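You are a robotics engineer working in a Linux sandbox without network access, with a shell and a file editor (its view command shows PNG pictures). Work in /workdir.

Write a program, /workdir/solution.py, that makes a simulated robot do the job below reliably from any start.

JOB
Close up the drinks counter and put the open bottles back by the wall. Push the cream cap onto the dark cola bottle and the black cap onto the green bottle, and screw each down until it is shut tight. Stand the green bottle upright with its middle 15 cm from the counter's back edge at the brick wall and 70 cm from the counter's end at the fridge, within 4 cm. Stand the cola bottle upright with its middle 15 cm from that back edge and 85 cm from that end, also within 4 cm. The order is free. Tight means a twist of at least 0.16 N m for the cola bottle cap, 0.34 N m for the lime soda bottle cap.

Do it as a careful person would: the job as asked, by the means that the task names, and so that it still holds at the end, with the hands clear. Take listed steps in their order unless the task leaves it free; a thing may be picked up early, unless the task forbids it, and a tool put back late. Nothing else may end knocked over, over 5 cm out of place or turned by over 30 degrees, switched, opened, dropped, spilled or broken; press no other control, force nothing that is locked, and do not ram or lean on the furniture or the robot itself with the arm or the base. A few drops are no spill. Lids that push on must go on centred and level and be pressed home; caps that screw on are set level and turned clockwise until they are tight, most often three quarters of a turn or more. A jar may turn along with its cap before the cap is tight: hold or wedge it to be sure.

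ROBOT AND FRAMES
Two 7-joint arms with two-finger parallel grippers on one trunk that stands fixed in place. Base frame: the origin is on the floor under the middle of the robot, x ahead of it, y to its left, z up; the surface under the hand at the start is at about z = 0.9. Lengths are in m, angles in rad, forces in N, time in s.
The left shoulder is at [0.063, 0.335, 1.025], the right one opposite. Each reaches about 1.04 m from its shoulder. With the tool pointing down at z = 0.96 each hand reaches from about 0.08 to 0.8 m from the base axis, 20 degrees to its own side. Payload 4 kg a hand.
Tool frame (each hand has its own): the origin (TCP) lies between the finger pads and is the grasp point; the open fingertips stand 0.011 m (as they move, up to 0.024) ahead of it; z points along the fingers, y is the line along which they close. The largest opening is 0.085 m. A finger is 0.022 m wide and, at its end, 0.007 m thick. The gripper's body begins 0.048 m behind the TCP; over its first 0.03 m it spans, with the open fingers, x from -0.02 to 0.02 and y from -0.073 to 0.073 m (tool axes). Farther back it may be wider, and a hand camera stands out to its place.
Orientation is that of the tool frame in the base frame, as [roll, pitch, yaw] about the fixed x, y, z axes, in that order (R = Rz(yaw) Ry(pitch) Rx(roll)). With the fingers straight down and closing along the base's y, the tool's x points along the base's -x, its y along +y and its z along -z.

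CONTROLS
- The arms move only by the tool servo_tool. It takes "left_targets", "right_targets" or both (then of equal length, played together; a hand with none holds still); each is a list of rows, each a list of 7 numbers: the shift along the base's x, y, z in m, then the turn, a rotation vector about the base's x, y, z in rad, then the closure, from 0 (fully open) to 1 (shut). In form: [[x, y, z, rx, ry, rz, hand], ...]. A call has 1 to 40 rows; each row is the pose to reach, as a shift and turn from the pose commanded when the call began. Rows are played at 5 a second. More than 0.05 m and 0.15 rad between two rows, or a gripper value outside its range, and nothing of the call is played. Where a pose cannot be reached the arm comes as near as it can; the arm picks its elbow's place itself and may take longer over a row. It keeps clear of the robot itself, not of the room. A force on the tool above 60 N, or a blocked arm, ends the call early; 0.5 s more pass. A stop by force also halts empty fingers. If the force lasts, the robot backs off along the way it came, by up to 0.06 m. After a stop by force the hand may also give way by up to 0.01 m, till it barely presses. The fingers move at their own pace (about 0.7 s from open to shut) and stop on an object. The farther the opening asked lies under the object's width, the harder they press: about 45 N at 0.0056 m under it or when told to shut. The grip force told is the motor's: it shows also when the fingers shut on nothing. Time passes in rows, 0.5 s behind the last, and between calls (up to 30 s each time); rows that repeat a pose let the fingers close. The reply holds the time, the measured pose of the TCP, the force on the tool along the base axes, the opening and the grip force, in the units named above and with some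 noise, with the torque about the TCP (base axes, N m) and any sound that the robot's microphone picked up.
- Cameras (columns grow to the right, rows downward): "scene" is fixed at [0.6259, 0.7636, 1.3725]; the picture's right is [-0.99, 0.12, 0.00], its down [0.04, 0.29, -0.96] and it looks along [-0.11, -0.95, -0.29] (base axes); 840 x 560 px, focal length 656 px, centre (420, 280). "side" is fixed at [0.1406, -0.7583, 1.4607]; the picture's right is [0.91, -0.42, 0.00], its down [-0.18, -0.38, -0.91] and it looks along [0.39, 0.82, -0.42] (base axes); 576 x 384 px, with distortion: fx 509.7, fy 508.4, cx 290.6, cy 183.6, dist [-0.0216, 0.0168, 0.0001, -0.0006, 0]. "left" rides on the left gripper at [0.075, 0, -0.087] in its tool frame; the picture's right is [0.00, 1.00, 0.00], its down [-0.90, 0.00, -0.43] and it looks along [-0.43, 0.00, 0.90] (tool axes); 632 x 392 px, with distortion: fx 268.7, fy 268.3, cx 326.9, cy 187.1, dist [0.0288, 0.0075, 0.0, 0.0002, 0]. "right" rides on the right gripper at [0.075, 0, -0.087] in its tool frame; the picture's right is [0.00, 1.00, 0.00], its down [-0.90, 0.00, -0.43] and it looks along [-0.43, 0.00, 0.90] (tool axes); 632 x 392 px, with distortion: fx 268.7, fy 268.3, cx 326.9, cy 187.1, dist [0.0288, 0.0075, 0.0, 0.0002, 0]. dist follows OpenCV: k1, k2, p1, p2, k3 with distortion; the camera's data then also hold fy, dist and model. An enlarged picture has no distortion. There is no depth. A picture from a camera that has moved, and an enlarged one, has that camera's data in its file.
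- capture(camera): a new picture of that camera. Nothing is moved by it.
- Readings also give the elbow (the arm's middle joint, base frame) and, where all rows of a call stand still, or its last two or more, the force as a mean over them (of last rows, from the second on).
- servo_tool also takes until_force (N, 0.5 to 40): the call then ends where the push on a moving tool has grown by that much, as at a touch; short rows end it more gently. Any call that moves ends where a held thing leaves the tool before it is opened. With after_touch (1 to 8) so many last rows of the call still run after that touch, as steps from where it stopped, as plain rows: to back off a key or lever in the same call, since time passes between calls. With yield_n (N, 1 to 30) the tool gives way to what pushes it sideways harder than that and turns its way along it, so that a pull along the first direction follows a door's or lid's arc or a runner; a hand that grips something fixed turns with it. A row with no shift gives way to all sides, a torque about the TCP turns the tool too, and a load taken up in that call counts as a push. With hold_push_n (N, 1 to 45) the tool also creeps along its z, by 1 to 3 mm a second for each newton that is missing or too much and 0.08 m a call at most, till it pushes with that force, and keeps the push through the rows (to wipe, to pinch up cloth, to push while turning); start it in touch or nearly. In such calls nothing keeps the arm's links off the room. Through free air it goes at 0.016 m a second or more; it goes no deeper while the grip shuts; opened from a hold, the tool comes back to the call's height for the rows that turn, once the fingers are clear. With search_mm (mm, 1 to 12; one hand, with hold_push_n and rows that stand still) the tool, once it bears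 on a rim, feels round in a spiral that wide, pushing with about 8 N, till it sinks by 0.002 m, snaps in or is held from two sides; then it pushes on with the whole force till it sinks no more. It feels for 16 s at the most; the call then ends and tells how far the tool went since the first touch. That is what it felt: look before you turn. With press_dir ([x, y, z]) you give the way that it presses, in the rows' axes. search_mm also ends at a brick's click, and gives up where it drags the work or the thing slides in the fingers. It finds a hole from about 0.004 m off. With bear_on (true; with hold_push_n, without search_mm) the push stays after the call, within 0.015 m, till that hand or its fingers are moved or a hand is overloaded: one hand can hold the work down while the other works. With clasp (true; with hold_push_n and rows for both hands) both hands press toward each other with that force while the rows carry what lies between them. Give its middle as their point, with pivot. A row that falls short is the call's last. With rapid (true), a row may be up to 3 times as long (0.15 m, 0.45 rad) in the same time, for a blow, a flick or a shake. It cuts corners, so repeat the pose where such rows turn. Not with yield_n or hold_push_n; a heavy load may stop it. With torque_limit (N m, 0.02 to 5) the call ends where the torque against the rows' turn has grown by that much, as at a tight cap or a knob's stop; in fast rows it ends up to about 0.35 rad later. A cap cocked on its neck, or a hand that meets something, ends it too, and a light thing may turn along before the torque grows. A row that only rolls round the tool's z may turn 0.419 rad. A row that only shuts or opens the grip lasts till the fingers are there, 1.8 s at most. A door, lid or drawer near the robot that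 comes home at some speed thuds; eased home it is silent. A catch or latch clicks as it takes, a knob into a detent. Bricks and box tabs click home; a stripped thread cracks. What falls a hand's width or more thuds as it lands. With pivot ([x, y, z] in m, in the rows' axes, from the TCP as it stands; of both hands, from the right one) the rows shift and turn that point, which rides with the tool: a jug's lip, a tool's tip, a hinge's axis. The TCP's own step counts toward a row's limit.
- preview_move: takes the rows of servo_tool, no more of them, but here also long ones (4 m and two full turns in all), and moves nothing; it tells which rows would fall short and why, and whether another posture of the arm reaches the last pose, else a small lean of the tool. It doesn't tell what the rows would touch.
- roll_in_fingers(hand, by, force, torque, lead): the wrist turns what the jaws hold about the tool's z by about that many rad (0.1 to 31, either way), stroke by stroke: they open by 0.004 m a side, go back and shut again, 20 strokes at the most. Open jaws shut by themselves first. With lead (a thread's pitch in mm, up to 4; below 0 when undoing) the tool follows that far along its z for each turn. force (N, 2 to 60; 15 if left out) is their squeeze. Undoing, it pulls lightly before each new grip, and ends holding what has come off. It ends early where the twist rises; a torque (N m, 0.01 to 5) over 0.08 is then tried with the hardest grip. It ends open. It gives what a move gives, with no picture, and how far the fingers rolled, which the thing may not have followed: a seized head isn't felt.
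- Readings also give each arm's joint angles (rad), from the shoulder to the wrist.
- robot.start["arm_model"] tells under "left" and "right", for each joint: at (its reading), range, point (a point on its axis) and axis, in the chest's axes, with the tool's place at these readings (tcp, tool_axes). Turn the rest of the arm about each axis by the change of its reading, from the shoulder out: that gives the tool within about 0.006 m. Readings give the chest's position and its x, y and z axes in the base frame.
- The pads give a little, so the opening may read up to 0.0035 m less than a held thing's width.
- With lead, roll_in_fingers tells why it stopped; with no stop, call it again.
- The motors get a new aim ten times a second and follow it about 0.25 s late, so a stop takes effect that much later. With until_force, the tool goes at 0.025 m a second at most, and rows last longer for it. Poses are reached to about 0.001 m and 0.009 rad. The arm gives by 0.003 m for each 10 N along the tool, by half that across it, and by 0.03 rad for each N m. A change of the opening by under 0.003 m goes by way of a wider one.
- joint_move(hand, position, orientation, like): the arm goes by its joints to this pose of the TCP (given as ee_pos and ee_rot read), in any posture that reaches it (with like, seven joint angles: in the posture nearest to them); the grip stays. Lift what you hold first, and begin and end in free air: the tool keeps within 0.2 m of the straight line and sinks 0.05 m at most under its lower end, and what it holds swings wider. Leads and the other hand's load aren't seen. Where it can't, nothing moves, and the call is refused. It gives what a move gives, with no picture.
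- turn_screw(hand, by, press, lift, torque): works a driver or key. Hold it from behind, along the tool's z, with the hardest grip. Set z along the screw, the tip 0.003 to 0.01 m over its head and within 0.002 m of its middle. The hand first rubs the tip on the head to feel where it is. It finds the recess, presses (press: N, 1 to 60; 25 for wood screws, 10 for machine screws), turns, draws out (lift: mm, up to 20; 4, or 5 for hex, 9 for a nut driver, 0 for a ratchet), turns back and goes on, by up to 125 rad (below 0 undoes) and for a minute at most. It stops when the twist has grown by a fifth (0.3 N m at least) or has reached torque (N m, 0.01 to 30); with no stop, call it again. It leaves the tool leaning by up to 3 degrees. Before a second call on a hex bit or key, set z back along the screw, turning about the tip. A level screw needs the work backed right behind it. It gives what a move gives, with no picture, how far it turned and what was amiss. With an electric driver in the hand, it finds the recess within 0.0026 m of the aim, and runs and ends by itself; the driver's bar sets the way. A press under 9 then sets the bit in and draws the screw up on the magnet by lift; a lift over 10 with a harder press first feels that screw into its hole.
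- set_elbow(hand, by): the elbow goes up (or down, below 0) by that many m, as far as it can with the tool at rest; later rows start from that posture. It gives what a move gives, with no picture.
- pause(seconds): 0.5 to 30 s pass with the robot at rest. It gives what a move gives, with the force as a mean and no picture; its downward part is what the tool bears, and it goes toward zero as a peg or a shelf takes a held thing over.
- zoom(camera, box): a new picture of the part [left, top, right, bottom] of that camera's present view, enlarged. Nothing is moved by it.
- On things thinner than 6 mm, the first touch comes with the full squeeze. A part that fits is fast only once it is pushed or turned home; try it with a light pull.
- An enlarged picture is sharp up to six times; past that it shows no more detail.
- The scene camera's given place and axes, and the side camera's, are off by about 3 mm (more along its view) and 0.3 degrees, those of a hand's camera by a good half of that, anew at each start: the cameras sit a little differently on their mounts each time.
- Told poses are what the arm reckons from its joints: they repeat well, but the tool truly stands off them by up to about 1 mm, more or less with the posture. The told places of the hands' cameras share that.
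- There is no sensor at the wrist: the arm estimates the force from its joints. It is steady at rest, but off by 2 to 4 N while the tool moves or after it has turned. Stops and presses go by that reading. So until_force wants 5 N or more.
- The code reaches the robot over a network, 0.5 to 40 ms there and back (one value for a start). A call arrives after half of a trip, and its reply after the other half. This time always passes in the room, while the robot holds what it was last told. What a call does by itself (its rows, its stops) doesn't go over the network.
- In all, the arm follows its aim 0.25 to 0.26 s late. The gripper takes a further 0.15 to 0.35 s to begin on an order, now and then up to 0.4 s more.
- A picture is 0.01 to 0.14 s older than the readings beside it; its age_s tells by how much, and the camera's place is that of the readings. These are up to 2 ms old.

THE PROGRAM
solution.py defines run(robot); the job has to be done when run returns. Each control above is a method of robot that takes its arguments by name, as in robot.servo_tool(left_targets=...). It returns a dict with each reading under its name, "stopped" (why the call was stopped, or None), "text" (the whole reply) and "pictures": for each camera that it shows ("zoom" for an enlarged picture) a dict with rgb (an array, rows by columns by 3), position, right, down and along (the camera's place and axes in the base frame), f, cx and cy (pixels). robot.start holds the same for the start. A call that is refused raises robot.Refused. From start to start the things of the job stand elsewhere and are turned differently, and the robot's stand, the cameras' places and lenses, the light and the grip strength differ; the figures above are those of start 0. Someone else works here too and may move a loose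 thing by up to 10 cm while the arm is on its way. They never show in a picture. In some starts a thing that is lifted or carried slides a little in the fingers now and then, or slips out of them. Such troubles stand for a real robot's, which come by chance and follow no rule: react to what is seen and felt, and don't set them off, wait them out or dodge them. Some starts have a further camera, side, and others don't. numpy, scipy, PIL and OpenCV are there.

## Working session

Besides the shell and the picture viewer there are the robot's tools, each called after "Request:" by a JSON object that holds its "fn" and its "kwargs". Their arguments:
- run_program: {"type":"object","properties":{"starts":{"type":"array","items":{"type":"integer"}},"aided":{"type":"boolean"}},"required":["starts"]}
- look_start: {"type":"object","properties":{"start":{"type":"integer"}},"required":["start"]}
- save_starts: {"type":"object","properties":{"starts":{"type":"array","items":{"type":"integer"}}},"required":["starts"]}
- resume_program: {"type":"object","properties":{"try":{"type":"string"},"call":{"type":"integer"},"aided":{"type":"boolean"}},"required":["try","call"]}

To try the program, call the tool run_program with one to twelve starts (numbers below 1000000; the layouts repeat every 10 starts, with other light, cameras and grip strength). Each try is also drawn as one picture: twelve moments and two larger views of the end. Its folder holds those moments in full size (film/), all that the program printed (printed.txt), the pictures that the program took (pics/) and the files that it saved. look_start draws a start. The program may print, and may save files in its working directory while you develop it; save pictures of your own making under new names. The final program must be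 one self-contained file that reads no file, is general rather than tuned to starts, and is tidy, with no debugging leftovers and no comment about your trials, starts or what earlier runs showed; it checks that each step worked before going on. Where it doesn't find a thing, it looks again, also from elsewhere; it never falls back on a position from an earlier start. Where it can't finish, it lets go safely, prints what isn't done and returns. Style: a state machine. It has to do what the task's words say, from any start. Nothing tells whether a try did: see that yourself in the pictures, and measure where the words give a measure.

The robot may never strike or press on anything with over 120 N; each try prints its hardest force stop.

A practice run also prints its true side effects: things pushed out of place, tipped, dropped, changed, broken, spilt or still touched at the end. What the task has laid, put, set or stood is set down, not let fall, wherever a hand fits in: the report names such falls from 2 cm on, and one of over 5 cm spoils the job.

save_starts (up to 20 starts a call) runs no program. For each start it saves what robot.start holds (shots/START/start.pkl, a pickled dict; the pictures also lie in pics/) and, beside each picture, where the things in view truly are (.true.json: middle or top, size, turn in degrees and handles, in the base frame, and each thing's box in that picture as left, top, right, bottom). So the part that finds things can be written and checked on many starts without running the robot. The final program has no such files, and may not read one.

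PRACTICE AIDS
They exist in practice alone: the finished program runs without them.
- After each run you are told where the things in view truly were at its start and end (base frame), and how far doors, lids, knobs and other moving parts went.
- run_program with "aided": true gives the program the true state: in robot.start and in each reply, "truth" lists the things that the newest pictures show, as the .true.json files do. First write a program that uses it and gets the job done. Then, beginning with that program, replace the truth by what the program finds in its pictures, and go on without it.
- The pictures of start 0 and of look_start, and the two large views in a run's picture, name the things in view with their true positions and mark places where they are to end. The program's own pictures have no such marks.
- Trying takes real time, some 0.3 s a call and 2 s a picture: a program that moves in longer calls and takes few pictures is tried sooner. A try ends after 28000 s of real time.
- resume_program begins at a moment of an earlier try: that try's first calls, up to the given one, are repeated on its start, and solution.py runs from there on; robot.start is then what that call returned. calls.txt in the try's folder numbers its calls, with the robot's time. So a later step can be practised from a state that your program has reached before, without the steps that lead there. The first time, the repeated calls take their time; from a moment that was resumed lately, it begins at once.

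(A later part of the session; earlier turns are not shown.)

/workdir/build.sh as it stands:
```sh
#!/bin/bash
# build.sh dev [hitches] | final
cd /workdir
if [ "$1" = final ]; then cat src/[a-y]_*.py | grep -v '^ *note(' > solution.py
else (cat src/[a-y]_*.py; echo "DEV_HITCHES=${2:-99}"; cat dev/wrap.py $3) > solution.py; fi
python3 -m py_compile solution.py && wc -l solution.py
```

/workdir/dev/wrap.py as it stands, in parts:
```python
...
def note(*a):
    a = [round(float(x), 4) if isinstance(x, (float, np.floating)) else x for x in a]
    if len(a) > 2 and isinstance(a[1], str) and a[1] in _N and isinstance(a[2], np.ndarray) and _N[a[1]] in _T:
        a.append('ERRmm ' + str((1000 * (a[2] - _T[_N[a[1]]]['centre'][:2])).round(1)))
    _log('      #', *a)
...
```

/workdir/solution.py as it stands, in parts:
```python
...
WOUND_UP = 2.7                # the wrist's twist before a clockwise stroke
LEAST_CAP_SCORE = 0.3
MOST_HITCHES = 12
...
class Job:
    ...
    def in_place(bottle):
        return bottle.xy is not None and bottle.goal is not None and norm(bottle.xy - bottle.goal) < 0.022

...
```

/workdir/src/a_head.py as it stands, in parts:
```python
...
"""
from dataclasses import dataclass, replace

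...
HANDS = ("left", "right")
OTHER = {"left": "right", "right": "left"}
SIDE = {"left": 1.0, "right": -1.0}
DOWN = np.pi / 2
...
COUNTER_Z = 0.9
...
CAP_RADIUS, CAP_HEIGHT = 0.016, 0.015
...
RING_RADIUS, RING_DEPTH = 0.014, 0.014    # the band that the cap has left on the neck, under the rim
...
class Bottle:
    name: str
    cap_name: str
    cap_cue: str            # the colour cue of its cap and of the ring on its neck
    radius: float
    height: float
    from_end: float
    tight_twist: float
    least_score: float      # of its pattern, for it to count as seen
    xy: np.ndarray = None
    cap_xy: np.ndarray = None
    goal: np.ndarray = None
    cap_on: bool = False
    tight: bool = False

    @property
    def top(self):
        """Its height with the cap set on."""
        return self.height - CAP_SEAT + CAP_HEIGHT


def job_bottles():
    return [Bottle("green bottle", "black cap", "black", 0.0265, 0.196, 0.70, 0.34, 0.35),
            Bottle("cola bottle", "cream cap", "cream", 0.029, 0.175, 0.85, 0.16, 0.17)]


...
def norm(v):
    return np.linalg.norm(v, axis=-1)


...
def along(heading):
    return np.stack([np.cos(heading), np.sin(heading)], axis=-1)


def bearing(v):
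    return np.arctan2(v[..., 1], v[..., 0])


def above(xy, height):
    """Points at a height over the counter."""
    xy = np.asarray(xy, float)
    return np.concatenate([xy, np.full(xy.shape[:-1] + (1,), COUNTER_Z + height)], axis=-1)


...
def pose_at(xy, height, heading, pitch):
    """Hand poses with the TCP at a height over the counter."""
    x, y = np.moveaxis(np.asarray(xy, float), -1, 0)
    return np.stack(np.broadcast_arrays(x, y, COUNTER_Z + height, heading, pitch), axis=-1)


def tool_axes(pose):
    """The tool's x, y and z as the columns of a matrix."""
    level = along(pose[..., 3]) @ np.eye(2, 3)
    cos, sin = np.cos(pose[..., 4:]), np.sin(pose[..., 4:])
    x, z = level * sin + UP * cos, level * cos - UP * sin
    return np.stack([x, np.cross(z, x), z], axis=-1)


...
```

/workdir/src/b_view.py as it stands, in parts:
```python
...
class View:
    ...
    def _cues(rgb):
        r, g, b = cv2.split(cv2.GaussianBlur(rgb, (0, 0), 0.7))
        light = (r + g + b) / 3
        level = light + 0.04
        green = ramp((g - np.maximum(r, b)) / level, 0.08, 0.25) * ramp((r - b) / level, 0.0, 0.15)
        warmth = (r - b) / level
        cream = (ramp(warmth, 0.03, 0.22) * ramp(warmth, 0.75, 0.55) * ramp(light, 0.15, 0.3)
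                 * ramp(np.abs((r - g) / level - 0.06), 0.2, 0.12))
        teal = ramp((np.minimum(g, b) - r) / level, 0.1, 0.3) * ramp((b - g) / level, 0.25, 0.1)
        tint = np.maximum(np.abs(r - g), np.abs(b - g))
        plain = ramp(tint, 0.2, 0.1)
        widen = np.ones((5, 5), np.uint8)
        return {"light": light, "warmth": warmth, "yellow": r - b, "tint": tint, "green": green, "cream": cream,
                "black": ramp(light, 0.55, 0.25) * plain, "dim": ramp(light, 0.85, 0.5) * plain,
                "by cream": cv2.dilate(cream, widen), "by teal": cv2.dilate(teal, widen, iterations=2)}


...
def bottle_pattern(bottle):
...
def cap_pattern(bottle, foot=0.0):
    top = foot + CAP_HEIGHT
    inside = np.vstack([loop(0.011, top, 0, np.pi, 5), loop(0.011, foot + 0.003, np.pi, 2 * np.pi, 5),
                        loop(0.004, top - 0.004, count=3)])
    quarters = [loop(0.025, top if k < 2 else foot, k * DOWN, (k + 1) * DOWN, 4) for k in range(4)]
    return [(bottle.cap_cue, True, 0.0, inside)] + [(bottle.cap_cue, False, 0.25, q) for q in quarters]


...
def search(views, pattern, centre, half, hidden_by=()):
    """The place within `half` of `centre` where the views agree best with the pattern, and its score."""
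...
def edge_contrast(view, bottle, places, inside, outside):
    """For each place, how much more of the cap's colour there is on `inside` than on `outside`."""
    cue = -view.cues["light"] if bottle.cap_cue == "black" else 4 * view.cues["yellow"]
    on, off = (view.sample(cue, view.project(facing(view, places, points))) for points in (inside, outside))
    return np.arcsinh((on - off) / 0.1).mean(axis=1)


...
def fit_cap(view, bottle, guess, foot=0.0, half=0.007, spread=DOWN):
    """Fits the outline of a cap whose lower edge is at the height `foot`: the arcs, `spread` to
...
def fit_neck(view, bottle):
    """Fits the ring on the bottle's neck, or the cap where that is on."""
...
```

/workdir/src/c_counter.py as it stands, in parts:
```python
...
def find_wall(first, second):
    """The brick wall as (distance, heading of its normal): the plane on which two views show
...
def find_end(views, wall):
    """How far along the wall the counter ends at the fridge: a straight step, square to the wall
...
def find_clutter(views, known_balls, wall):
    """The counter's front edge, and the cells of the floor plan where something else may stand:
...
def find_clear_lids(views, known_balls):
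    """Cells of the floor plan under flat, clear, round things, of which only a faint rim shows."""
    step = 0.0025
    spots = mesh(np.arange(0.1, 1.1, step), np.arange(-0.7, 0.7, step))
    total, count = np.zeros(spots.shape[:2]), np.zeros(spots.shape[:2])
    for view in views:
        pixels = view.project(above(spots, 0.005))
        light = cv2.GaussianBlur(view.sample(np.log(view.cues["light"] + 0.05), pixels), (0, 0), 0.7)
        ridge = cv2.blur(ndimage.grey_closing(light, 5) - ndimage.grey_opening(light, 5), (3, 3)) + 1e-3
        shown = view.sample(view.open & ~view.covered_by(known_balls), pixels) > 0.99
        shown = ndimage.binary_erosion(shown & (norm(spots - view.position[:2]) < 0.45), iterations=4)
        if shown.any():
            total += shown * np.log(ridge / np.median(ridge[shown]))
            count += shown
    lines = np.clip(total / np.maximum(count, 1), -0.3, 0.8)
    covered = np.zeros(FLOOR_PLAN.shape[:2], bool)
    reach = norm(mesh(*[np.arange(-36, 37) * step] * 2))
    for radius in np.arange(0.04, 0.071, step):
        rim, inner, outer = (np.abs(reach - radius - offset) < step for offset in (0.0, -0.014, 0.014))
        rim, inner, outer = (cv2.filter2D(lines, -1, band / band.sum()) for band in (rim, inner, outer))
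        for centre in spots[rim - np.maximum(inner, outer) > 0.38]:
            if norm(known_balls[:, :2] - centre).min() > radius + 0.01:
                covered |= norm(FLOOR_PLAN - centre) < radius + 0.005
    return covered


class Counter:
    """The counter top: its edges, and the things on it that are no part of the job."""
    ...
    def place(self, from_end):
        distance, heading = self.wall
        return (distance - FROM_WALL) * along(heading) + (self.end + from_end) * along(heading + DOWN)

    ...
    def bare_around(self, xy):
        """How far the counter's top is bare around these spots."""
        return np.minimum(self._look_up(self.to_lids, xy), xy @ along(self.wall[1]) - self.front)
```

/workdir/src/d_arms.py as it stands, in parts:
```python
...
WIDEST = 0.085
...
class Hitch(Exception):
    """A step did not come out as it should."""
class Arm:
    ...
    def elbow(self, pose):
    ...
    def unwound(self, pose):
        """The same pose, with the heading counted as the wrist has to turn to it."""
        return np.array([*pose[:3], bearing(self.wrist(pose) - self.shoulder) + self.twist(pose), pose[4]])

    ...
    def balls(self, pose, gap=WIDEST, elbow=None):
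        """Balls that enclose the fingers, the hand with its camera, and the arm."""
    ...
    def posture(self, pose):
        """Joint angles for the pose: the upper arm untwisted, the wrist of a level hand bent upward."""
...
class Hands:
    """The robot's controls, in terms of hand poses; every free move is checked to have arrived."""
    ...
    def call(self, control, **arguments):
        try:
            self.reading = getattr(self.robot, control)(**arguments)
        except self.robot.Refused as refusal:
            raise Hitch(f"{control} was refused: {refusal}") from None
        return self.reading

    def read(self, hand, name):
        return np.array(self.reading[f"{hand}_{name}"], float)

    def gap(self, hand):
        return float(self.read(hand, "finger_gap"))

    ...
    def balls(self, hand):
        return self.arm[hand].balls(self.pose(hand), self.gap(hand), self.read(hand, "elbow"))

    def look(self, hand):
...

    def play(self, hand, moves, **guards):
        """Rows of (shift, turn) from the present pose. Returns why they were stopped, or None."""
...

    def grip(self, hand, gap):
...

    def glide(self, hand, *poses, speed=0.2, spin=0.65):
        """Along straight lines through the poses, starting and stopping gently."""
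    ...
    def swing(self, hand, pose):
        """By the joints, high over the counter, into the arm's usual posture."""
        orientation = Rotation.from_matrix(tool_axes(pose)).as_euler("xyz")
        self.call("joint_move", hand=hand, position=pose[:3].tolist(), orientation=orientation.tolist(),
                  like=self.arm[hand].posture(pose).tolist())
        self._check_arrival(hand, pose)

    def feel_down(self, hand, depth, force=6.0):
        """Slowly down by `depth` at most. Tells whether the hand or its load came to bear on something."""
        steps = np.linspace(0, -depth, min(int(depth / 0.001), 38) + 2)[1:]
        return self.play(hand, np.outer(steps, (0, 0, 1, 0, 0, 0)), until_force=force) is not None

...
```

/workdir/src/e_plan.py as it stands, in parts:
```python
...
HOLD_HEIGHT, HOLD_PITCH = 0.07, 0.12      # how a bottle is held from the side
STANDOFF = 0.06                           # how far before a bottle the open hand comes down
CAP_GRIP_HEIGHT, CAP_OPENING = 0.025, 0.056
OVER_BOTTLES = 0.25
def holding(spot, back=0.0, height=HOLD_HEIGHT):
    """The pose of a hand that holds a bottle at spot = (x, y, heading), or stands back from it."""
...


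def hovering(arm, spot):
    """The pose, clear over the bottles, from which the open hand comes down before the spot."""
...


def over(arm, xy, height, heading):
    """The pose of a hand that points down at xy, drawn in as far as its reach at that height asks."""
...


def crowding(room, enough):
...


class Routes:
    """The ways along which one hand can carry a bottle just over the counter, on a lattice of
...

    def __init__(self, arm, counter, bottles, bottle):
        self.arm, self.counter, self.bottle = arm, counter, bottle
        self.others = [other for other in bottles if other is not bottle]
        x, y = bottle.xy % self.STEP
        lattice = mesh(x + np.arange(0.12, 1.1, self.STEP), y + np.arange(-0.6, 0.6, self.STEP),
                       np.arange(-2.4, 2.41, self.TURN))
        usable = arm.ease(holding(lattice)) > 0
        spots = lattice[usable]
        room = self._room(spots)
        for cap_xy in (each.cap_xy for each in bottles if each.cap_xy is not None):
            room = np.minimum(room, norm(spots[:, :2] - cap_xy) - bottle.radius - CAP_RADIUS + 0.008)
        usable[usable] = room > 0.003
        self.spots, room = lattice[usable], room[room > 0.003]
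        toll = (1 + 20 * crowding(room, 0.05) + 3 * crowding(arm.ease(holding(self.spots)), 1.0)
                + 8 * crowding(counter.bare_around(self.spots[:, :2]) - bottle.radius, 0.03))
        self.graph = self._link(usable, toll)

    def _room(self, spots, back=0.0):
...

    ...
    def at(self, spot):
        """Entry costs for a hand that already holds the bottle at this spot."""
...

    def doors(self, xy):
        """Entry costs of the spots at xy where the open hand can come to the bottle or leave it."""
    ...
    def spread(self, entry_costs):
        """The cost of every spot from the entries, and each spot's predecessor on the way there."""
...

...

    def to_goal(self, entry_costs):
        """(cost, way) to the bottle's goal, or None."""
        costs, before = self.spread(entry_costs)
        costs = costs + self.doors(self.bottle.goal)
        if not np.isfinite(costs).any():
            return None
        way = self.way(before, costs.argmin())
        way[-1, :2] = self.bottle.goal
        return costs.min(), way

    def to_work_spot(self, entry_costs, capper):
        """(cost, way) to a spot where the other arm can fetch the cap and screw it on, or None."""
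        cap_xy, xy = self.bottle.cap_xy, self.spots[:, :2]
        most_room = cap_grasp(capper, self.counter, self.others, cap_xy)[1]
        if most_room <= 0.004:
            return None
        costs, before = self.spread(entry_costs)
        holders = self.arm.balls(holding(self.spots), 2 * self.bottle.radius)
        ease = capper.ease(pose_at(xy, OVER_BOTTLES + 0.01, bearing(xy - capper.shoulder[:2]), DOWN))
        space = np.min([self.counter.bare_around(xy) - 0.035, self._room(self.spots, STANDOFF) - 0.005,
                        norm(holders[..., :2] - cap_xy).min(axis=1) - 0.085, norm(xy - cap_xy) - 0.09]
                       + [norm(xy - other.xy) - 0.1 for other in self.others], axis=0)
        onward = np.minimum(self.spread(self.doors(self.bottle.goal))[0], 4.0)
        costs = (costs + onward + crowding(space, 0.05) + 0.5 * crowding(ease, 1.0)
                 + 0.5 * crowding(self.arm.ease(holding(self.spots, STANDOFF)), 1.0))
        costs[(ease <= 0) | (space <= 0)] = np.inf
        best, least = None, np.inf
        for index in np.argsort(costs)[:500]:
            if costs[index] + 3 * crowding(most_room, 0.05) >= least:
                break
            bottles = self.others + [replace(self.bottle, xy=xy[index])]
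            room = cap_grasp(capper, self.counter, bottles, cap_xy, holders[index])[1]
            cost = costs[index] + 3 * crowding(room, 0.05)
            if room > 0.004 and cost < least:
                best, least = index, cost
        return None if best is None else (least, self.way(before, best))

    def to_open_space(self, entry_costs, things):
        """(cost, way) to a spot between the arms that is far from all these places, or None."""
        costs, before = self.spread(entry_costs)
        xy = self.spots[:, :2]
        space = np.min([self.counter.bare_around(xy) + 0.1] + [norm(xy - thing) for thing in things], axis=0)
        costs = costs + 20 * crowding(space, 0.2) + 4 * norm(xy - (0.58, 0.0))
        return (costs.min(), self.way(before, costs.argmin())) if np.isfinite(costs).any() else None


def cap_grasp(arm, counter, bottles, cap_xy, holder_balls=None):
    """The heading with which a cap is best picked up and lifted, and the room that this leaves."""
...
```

```bash
cd /workdir && python3 - <<'E'
s=open('src/b_view.py').read()
s=s.replace('''cue = -view.cues["light"] if''','''cue = -view.cues["bright"] if''').replace('''{"light": light, "warmth": warmth, "yellow": r - b, "tint": tint, "green": green, "cream": cream,
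''','''{"light": light, "bright": g, "warmth": warmth, "yellow": r - b, "tint": tint,
                "green": green, "cream": cream,
''')
s=s.rstrip('\n')+'''


def fit_held_cap(view, bottle, pose, foot):
    """Where a held cap seems to be: its shift along the tool's x and y, and how much higher than `foot`."""
    rises = np.arange(-0.012, 0.0161, 0.001)
    fits = [fit_cap(view, bottle, pose[:2], foot + rise, 0.01, 1.2) for rise in rises]
    best = int(np.argmax([contrast for _, contrast in fits]))
    return np.append((fits[best][0] - pose[:2]) @ tool_axes(pose)[:2, :2], rises[best])

'''
open('src/b_view.py','w').write(s)
s=open('src/d_arms.py').read()
s=s.replace('''        """By the joints, high over the counter, into the arm's usual posture."""
''','''        """By the joints, high over the counter, into the arm's usual posture."""
        arm, now = self.arm[hand], self.pose(hand)
        if abs(pose[4] - now[4]) > 1.1:
            self.swing(hand, (now + arm.unwound(pose)) / 2)
''').replace("like=self.arm[hand].posture(pose)","like=arm.posture(pose)")
s=s.replace('''    def feel_down(''','''    def raise_elbow(self, hand):
        sunk = self.arm[hand].elbow(self.pose(hand))[2] - self.read(hand, "elbow")[2]
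        if sunk > 0.012:
            self.call("set_elbow", hand=hand, by=float(sunk))

    def feel_down(''')
open('src/d_arms.py','w').write(s)
s=open('src/e_plan.py').read()
s=s.replace("3 * crowding(most_room, 0.05)","5 * crowding(most_room, 0.05)").replace("3 * crowding(room, 0.05)\n            if room > 0.004","5 * crowding(room, 0.05)\n            if room > 0.008").replace("most_room <= 0.004","most_room <= 0.008")
old=s[s.index("    def to_work_spot"):s.index("        best, least = None")]
s=s.replace(old,'''    def to_work_spot(self, entry_costs, capper):
        """(cost, way) to a spot where the other arm can fetch the cap and screw it on, or None."""
        cap_xy, xy = self.bottle.cap_xy, self.spots[:, :2]
        costs, before = self.spread(entry_costs)
        ease = capper.ease(pose_at(xy, OVER_BOTTLES + 0.01, bearing(xy - capper.shoulder[:2]), DOWN))
        space = np.min([self.counter.bare_around(xy) - 0.035, self._room(self.spots, STANDOFF) - 0.005]
                       + [norm(xy - other.xy) - 0.1 for other in self.others], axis=0)
        own_ease = self.arm.ease(np.array([holding(self.spots, STANDOFF), hovering(self.arm, self.spots)])).min(axis=0)
        onward = np.minimum(self.spread(self.doors(self.bottle.goal))[0], 4.0)
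        costs = costs + onward + crowding(space, 0.05) + 0.5 * crowding(ease, 1.0) + 0.3 * crowding(own_ease, 0.5)
        costs[(ease <= 0) | (space <= 0) | (own_ease <= 0)] = np.inf
        if cap_xy is None:
            return self._cheapest(costs, before)
        most_room = cap_grasp(capper, self.counter, self.others, cap_xy)[1]
        holders = self.arm.balls(holding(self.spots), 2 * self.bottle.radius)
        costs[(norm(holders[..., :2] - cap_xy).min(axis=1) < 0.1) | (most_room <= 0.008)] = np.inf
''')
old=s[s.index("    def to_goal"):s.index("    def to_work_spot")]
s=s.replace(old,'''    def _cheapest(self, costs, before):
        return (costs.min(), self.way(before, costs.argmin())) if np.isfinite(costs).any() else None

    def to_goal(self, entry_costs):
        """(cost, way) to the bottle's goal, or None."""
        costs, before = self.spread(entry_costs)
        found = self._cheapest(costs + self.doors(self.bottle.goal), before)
        if found:
            found[1][-1, :2] = self.bottle.goal
        return found

''')
s=s.replace('''        costs = costs + 20 * crowding(space, 0.2) + 4 * norm(xy - (0.58, 0.0))
        return (costs.min(), self.way(before, costs.argmin())) if np.isfinite(costs).any() else None
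''','''        return self._cheapest(costs + 20 * crowding(space, 0.2) + 4 * norm(xy - (0.58, 0.0)), before)
''')
open('src/e_plan.py','w').write(s)
E
cat > src/f_job.py <<'E'

# ---------------------------------------------------------------- the job

CARRY_LIFT = 0.012
SIGHTING_GAP = 0.055          # of the TCP over a neck ring or a cap's middle while they are measured
NECK_OPENING = 0.044          # of the fingers round a cap that sits on its neck
WOUND_UP = 2.7                # the wrist's twist before a clockwise stroke
LEAST_CAP_SCORE = 0.3
LEAST_CONTRAST = 0.6
MOST_HITCHES = 14

PARKED = (0.2, 0.56, 1.24, 0.5, DOWN)
READY = (0.66, 0.26, 1.25, -0.15, 0.05)
LOOK_DOWN = (0.45, 0.22, 1.24, 0.0, 1.47)
LOOK_AHEAD = (0.52, 0.2, 1.25, 0.0, 0.95)
LOOK_AT_WALL = {"left": (0.56, 0.16, 1.23, -0.2, 0.25), "right": (0.56, -0.16, 1.23, -0.2, 0.25)}
LOOK_AT_END = (0.46, -0.36, 1.25, -0.9, 0.55)
FROM_ELSEWHERE = np.array([(0, 0, 0, 0, 0), (-0.08, -0.04, 0, -0.35, 0), (0.01, 0.1, -0.01, 0.3, 0)])


def mirrored(hand, pose):
    """A pose given for the left hand, for either."""
    return np.multiply(pose, (1, SIDE[hand], 1, SIDE[hand], 1))


class Job:
    """The state machine. A state is a method that returns the next state, or None at the end.
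    A state whose check fails raises Hitch; the hands then let go safely and look afresh."""

    def __init__(self, robot):
        self.hands = Hands(robot)
        self.bottles = job_bottles()
        self.wall = self.end = self.counter = None
        self.fruitless_surveys = 0
        self.bottle = self.holder = self.capper = None
        self.spot = None                    # (x, y, heading) of the holding hand at the bottle
        self.holds_bottle = self.holds_cap = False
        self.camera_error = None            # of the capping hand, along its tool's x and y
        self.cap_as_gripped = None

    def run(self):
        state, hitches = self.survey, 0
        while state and hitches <= MOST_HITCHES + 1:
            try:
                state = state()
            except Hitch as hitch:
                print(f"{state.__name__}: {hitch}")
                state, hitches = self.let_go, hitches + 1
            if state == self.survey and hitches >= MOST_HITCHES:
                break
        for bottle in self.bottles:
            if not bottle.tight:
                print(f"Not done: the {bottle.cap_name} is not tight on the {bottle.name}.")
            if not bottle.in_place:
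                print(f"Not done: the {bottle.name} was not seen standing at its place by the wall.")

    # ---- states

    def survey(self):
        """Find the bottles, the loose caps, the clutter and the counter's edges."""
        hands, shift = self.hands, FROM_ELSEWHERE[self.fruitless_surveys % len(FROM_ELSEWHERE)]
        views = []
        for hand in HANDS:
            hands.grip(hand, WIDEST)
            views.append(hands.look(hand))
            for lookout in sorted((LOOK_DOWN, LOOK_AHEAD), key=lambda pose: abs(pose[4] - hands.pose(hand)[4])):
                views.append(self.look_from(hand, mirrored(hand, lookout + shift)))
        if self.end is None:
            views += [self.look_from(hand, LOOK_AT_WALL[hand] + shift * (1, -0.5, 1, 0.3, 0)) for hand in HANDS]
            self.wall = find_wall(*views[-2:])
            views.append(self.look_from("right", LOOK_AT_END + shift * (1, 0.5, 1, 0.3, 0)))
            self.end = None if self.wall is None else find_end(views[-4:], self.wall)
            note("edges", self.wall, self.end)
        missing = self.find_things(views) + ["counter's edges"] * (self.end is None)
        self.fruitless_surveys = self.fruitless_surveys + 1 if missing else 0
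        if missing:
            print("survey: not found:", ", ".join(missing))
            if self.fruitless_surveys < len(FROM_ELSEWHERE):
                return self.survey
            if self.end is None:
                return None
        known = np.vstack([self.bottle_balls(0.012)] + [np.append(above(xy, 0.007), 0.03) for xy in self.loose_caps()])
        clutter, front = find_clutter(views, known, self.wall)
        self.counter = Counter(self.wall, self.end, front, clutter, find_clear_lids(views, known))
        for bottle in self.bottles:
            bottle.goal = self.counter.place(bottle.from_end)
        return self.plan

    def plan(self):
        """Choose the bottle to deal with, the hand that holds it and the side to take it from."""
        options = []
        for bottle in self.bottles:
            if bottle.xy is None or (bottle.tight and bottle.in_place) or (not bottle.cap_on and bottle.cap_xy is None):
                continue
            for hand in HANDS:
                routes = Routes(self.hands.arm[hand], self.counter, self.seen_bottles(), bottle, self.loose_caps())
                cost, way, _ = self.next_leg(routes, hand, routes.doors(bottle.xy))
                note("option", bottle.name, hand, cost)
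                if way is not None:
                    options.append((cost + bottle.setbacks[hand], bottle, hand, way[0]))
        if not options:
            return None
        _, self.bottle, self.holder, self.spot = min(options, key=lambda option: option[0])
        self.capper = OTHER[self.holder]
        self.bottle.setbacks[self.holder] += 0.4
        return self.take_bottle

    def take_bottle(self):
        """Come down before the bottle, watching it all the way, and close the fingers on its body."""
        hands, hand, bottle = self.hands, self.holder, self.bottle
        hands.swing(self.capper, mirrored(self.capper, PARKED))
        hands.swing(hand, mirrored(hand, READY))
        hands.swing(hand, hovering(hands.arm[hand], self.spot))
        ahead, aside = along(self.spot[2]), along(self.spot[2] + DOWN)
        for back, height in ((STANDOFF, 0.25), (STANDOFF, 0.19), (STANDOFF, 0.13), (STANDOFF, HOLD_HEIGHT)):
            hands.glide(hand, holding(self.spot, back, height), speed=0.15)
            view = hands.look(hand)
            if height > 0.15:
                xy, contrast = fit_neck(view, bottle)
                score = search([view], bottle_pattern(bottle), xy, 0.0)[1] * (contrast > LEAST_CONTRAST)
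                note("approach ring", bottle.name, xy, score, contrast)
            else:
                xy, score = search([view], bottle_pattern(bottle), bottle.xy, 0.024)
                note("approach", bottle.name, xy, score)
                xy -= np.clip((xy - bottle.xy) @ ahead, -0.012, 0.012) * ahead
            if score < bottle.least_score / 2 or norm(xy - bottle.xy) > 0.01:
                raise Hitch(f"the {bottle.name} is no longer where it was")
            bottle.xy = self.spot[:2] = xy
        hands.glide(hand, holding(self.spot, 0.045), holding(self.spot), speed=0.08)
        self.grip_bottle()
        return self.carry

    def carry(self):
        """Carry the bottle, low over the counter, to the work spot or to its goal and stand it there."""
        hands, hand = self.hands, self.holder
        self.follow_loose_things([self.look_from(self.capper, mirrored(self.capper, LOOK_DOWN)), hands.look(hand)])
        routes = Routes(hands.arm[hand], self.counter, self.seen_bottles(), self.bottle, self.loose_caps())
        _, way, then = self.next_leg(routes, hand, routes.at(self.spot))
        if way is None:
            raise Hitch(f"there is no clear way for the {self.bottle.name}")
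        note("way", way[0], way[-1], len(way))
        if len(way) > 1:
            way[0] = self.spot
            lifted = holding(way, height=HOLD_HEIGHT + CARRY_LIFT)
            hands.glide(hand, lifted[0], speed=0.04)
            self.check_bottle_held()
            hands.glide(hand, *lifted[1:], speed=0.1, spin=0.4)
            self.check_bottle_held()
            hands.raise_elbow(hand)
            self.spot, self.bottle.xy = way[-1], way[-1, :2].copy()
            self.stand_bottle()
            if then == self.sight_neck:
                hands.glide(hand, holding(self.spot), speed=0.04)
                self.grip_bottle()
        return then

    def sight_neck(self):
        """Two looks from opposite sides give the neck's true place and the camera's own error."""
        hands, hand, bottle = self.hands, self.capper, self.bottle
        hands.grip(hand, CAP_OPENING)
        hands.glide(hand, self.over_neck(OVER_BOTTLES, WOUND_UP - np.pi))
        sightings = []
        for twist in (WOUND_UP - np.pi, WOUND_UP):
            pose = self.over_neck(bottle.height - RING_DEPTH + SIGHTING_GAP, twist)
            hands.glide(hand, pose)
            xy, contrast = fit_neck(hands.look(hand), bottle)
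            note("ring", bottle.name, xy, contrast)
            if contrast < LEAST_CONTRAST:
                raise Hitch(f"the neck of the {bottle.name} was not found")
            sightings.append(xy)
        bottle.xy = np.mean(sightings, axis=0)
        self.camera_error = (sightings[-1] - bottle.xy) @ tool_axes(pose)[:2, :2]
        note("neck", bottle.name, bottle.xy, self.camera_error)
        if norm(self.camera_error) > 0.009:
            raise Hitch(f"the views of the {bottle.name}'s neck disagree")
        return self.screw if bottle.cap_on else self.fetch_cap

    def fetch_cap(self):
        """Come down over the cap, watching it all the way, pick it up and bring it over the neck."""
        hands, hand, bottle = self.hands, self.capper, self.bottle
        arm = hands.arm[hand]
        heading, room = cap_grasp(arm, self.counter, self.seen_bottles(), bottle.cap_xy, hands.balls(self.holder))
        note("cap grasp", heading, room)
        if room <= 0:
            raise Hitch(f"there is no room to pick up the {bottle.cap_name}")
        hands.glide(hand, self.risen(hand), over(arm, bottle.cap_xy, OVER_BOTTLES, heading))
        for height in (0.15, CAP_HEIGHT / 2 + SIGHTING_GAP, 0.042):
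            pose = over(arm, bottle.cap_xy, height, heading)
            hands.glide(hand, pose)
            view = hands.look(hand)
            xy, score = search([view], cap_pattern(bottle), bottle.cap_xy, 0.13, self.bottle_balls(0.004))
            xy, contrast = fit_cap(view, bottle, xy)
            xy = xy - tool_axes(pose)[:2, :2] @ self.camera_error
            note("cap fit", bottle.cap_name, xy, score, contrast)
            if score < LEAST_CAP_SCORE:
                raise Hitch(f"the {bottle.cap_name} is no longer where it was")
            moved, bottle.cap_xy = norm(xy - bottle.cap_xy) > 0.01, xy
            if moved and self.chases < 4:
                self.chases += 1
                return self.fetch_cap
        hands.glide(hand, *(over(arm, bottle.cap_xy, height, heading) for height in (0.04, CAP_GRIP_HEIGHT)), speed=0.05)
        hands.grip(hand, 0.0)
        self.holds_cap = True
        self.check_cap_held()
        self.cap_as_gripped = self.cap_in_fingers()
        hands.glide(hand, over(arm, bottle.cap_xy, 0.06, heading), speed=0.05)
        self.check_cap_held()
        hands.glide(hand, over(arm, bottle.cap_xy, OVER_BOTTLES, heading), self.over_neck(OVER_BOTTLES, WOUND_UP), speed=0.15)
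        self.check_cap_held()
        return self.set_cap

    def set_cap(self):
        """Lower the cap over the neck, allowing for any slide in the fingers, and push it home."""
        hands, hand, bottle = self.hands, self.capper, self.bottle
        hands.glide(hand, self.over_neck(bottle.height + CAP_GRIP_HEIGHT + 0.018, WOUND_UP), speed=0.08)
        slide = self.cap_in_fingers() - self.cap_as_gripped
        note("slide", slide)
        slide *= np.abs(slide) > (0.0015, 1.0, 0.0015)
        on_rim = bottle.height + CAP_GRIP_HEIGHT - slide[2]
        pose = self.over_neck(on_rim + 0.006, WOUND_UP)
        pose[:2] -= tool_axes(pose)[:2, 0] * slide[0]
        hands.glide(hand, pose, speed=0.05)
        touched = hands.feel_down(hand, 0.03)
        note("sunk", COUNTER_Z + on_rim - hands.pose(hand)[2], touched)
        if touched and hands.pose(hand)[2] > COUNTER_Z + on_rim - 0.006:
            hands.play(hand, np.zeros((10, 6)), hold_push_n=8, search_mm=4)
            note("searched", COUNTER_Z + on_rim - hands.pose(hand)[2], touched)
        self.check_cap_held()
        if not touched or hands.pose(hand)[2] > COUNTER_Z + on_rim - 0.006:
            raise Hitch(f"the {bottle.cap_name} did not go over the neck")
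        hands.play(hand, np.outer(np.linspace(0.1, 1.0, 10), CLOCKWISE), hold_push_n=8, torque_limit=0.6)
        bottle.cap_on, bottle.cap_xy, self.holds_cap = True, None, False
        hands.grip(hand, NECK_OPENING)
        return self.screw

    def screw(self):
        """Turn the cap clockwise till the twist that both wrists feel, against what they feel once
        the fingers are open again, is well over what is asked."""
        hands, hand, bottle = self.hands, self.capper, self.bottle
        arm, squeezed = hands.arm[hand], 2 * CAP_RADIUS - 0.0042
        for attempt in range(8):
            spare = arm.twist(hands.pose(hand)) + WOUND_UP
            if attempt == 0 or spare < 0.8:
                hands.glide(hand, self.over_neck(bottle.top + 0.006, WOUND_UP), speed=0.05)
                spare = 2 * WOUND_UP
            hands.grip(hand, squeezed if attempt < 3 else 0.0)
            self.check_cap_held()
            turns = np.linspace(0, min(spare, 1.6 if attempt else 4.2), 41)[1:]
            hands.play(hand, np.outer(turns, CLOCKWISE), hold_push_n=6, torque_limit=bottle.tight_twist + 0.4)
            loaded = self.felt_twist()
            hands.grip(hand, NECK_OPENING)
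            twist = loaded - self.felt_twist()
            note("twist", twist, spare - WOUND_UP - arm.twist(hands.pose(hand)))
            if twist.mean() > bottle.tight_twist + 0.15:
                break
        else:
            raise Hitch(f"the {bottle.cap_name} did not get tight")
        hands.glide(hand, self.risen(hand), speed=0.1)
        pose = hands.pose(hand)
        xy, contrast = fit_neck(hands.look(hand), bottle)
        note("capped", (xy - bottle.xy) @ tool_axes(pose)[:2, :2] - self.camera_error, contrast)
        bottle.tight = True
        return self.carry

    def let_go(self):
        """Set down whatever the hands hold and draw them clear."""
        hands, hand = self.hands, self.capper
        if self.bottle is None:
            return self.survey
        if self.holds_cap and hands.gap(hand) > 0.005:
            arm, xy = hands.arm[hand], self.bottle.cap_xy
            heading, _ = cap_grasp(arm, self.counter, self.seen_bottles(), xy, hands.balls(self.holder))
            hands.glide(hand, self.risen(hand), *(over(arm, xy, height, heading) for height in (OVER_BOTTLES, 0.045)))
            hands.feel_down(hand, 0.025)
        self.holds_cap = False
        if hands.pose(hand)[2] < COUNTER_Z + 0.3:
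            hands.grip(hand, max(hands.gap(hand), NECK_OPENING))
            hands.glide(hand, self.risen(hand), speed=0.1)
        hands.swing(hand, mirrored(hand, PARKED))
        hand = self.holder
        if self.holds_bottle:
            self.stand_bottle()
        hands.grip(hand, WIDEST)
        pose = hands.pose(hand)
        if pose[2] < COUNTER_Z + 0.28:
            ahead = np.clip((self.spot[:2] - pose[:2]) @ along(pose[3]), 0.0, STANDOFF)
            spot = np.append(pose[:2] + ahead * along(pose[3]), pose[3])
            hands.glide(hand, holding(spot, STANDOFF, pose[2] - COUNTER_Z), speed=0.08)
            hands.glide(hand, hovering(hands.arm[hand], spot))
        hands.swing(hand, mirrored(hand, READY))
        self.bottle = None
        return self.survey

    # ---- looking

    def look_from(self, hand, pose):
        self.hands.swing(hand, pose)
        return self.hands.look(hand)

    def seen_bottles(self):
        return [bottle for bottle in self.bottles if bottle.xy is not None]

    def loose_caps(self):
        return [bottle.cap_xy for bottle in self.bottles if bottle.cap_xy is not None]

    def bottle_balls(self, margin):
        return np.vstack([np.empty((0, 4))] + [bottle_balls(bottle, margin) for bottle in self.seen_bottles()])

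    def find_things(self, views):
        """Look for the bottles and the loose caps all over the counter; returns the names of those missing."""
        for bottle in self.bottles:
            bottle.xy = bottle.cap_xy = None
        missing = []
        for bottle in self.bottles:
            xy, score = search(views, bottle_pattern(bottle), (0.6, 0.0), 0.6, self.bottle_balls(0.0))
            note("survey", bottle.name, xy, score)
            if score > bottle.least_score:
                bottle.xy = xy
            else:
                missing.append(bottle.name)
        for bottle in (each for each in self.bottles if not each.cap_on):
            xy, score = search(views, cap_pattern(bottle), (0.6, 0.0), 0.6, self.bottle_balls(0.004))
            note("survey", bottle.cap_name, xy, score)
            if score > LEAST_CAP_SCORE:
                bottle.cap_xy = xy
            else:
                missing.append(bottle.cap_name)
        return missing

    def follow_loose_things(self, views):
        """Note where the other bottle and the loose caps are now, as far as these views show them."""
        for bottle in (each for each in self.seen_bottles() if each is not self.bottle):
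            xy, score = search(views, bottle_pattern(bottle), bottle.xy, 0.13, bottle_balls(self.bottle, 0.004))
            note("follow", bottle.name, xy, score)
            if score > 1.3 * bottle.least_score and norm(xy - bottle.xy) > 0.015:
                bottle.xy = xy
        for bottle in (each for each in self.bottles if each.cap_xy is not None):
            xy, score = search(views, cap_pattern(bottle), bottle.cap_xy, 0.13, self.bottle_balls(0.004))
            note("follow", bottle.cap_name, xy, score)
            if score > 1.5 * LEAST_CAP_SCORE and norm(xy - bottle.cap_xy) > 0.015:
                bottle.cap_xy = xy

    def cap_in_fingers(self):
        pose = self.hands.pose(self.capper)
        return fit_held_cap(self.hands.look(self.capper), self.bottle, pose, pose[2] - COUNTER_Z - CAP_GRIP_HEIGHT)

    # ---- handling

    def next_leg(self, routes, hand, entry_costs):
        """(cost, way, next state) for the next stretch that this hand should carry a bottle."""
        bottle = routes.bottle
        if bottle.tight:
            found, then = routes.to_goal(entry_costs), self.let_go
        else:
            found, then = routes.to_work_spot(entry_costs, self.hands.arm[OTHER[hand]]), self.sight_neck
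        if found:
            return *found, then
        found = routes.to_open_space(entry_costs, [other.xy for other in routes.others] + self.loose_caps())
        if found and norm(found[1][-1, :2] - bottle.xy) > 0.03:
            return found[0] + 5, found[1], self.let_go
        return np.inf, None, None

    def grip_bottle(self):
        self.hands.grip(self.holder, 0.0)
        self.holds_bottle, self.chases = True, 0
        self.check_bottle_held()

    def stand_bottle(self):
        """Lower the bottle till the counter bears it, and loosen the fingers so that it stands freely."""
        self.hands.feel_down(self.holder, CARRY_LIFT + 0.012)
        self.hands.grip(self.holder, 2 * self.bottle.radius + 0.008)
        self.holds_bottle, self.spot = False, self.hands.pose(self.holder)[[0, 1, 3]]

    def check_bottle_held(self):
        if abs(self.hands.gap(self.holder) - 2 * self.bottle.radius + 0.002) > 0.005:
            raise Hitch(f"the {self.bottle.name} is not in the fingers")

    def check_cap_held(self):
        if abs(self.hands.gap(self.capper) - 2 * CAP_RADIUS + 0.001) > 0.003:
            raise Hitch(f"the {self.bottle.cap_name} is not in the fingers")

    def over_neck(self, height, twist):
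        heading = bearing(self.bottle.xy - self.hands.arm[self.capper].shoulder[:2]) + twist
        return pose_at(self.bottle.xy, height, heading, DOWN)

    def risen(self, hand):
        pose = self.hands.pose(hand)
        return over(self.hands.arm[hand], pose[:2], max(pose[2] - COUNTER_Z, OVER_BOTTLES), pose[3])

    def felt_twist(self):
        self.hands.call("pause", seconds=2.0)
        return np.array([self.hands.read(self.capper, "moment")[2], -self.hands.read(self.holder, "moment")[2]])


def run(robot):
    Job(robot).run()
E
python3 - <<'E'
s=open('src/f_job.py').read()
s=s.replace("LEAST_CAP_SCORE = 0.3","CLOCKWISE = (0, 0, 0, 0, 0, -1)\nLEAST_CAP_SCORE = 0.3")
open('src/f_job.py','w').write(s)
s=open('src/e_plan.py').read()
s=s.replace("def __init__(self, arm, counter, bottles, bottle):","def __init__(self, arm, counter, bottles, bottle, caps):").replace("for cap_xy in (each.cap_xy for each in bottles if each.cap_xy is not None):","for cap_xy in caps:")
open('src/e_plan.py','w').write(s)
s=open('src/a_head.py').read()
s=s.replace("    tight: bool = False\n","    tight: bool = False\n    setbacks: dict = field(default_factory=lambda: dict.fromkeys(HANDS, 0.0))\n\n    @property\n    def in_place(self):\n        return self.xy is not None and self.goal is not None and norm(self.xy - self.goal) < 0.022\n").replace("dataclass, replace","dataclass, field, replace")
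open('src/a_head.py','w').write(s)
s=open('src/c_counter.py').read()
s=s.replace("norm(known_balls[:, :2] - centre).min()","norm(known_balls[:, :2] - centre).min(initial=1.0)")
open('src/c_counter.py','w').write(s)
E
./build.sh dev 4
```

```text
1304 solution.py
```

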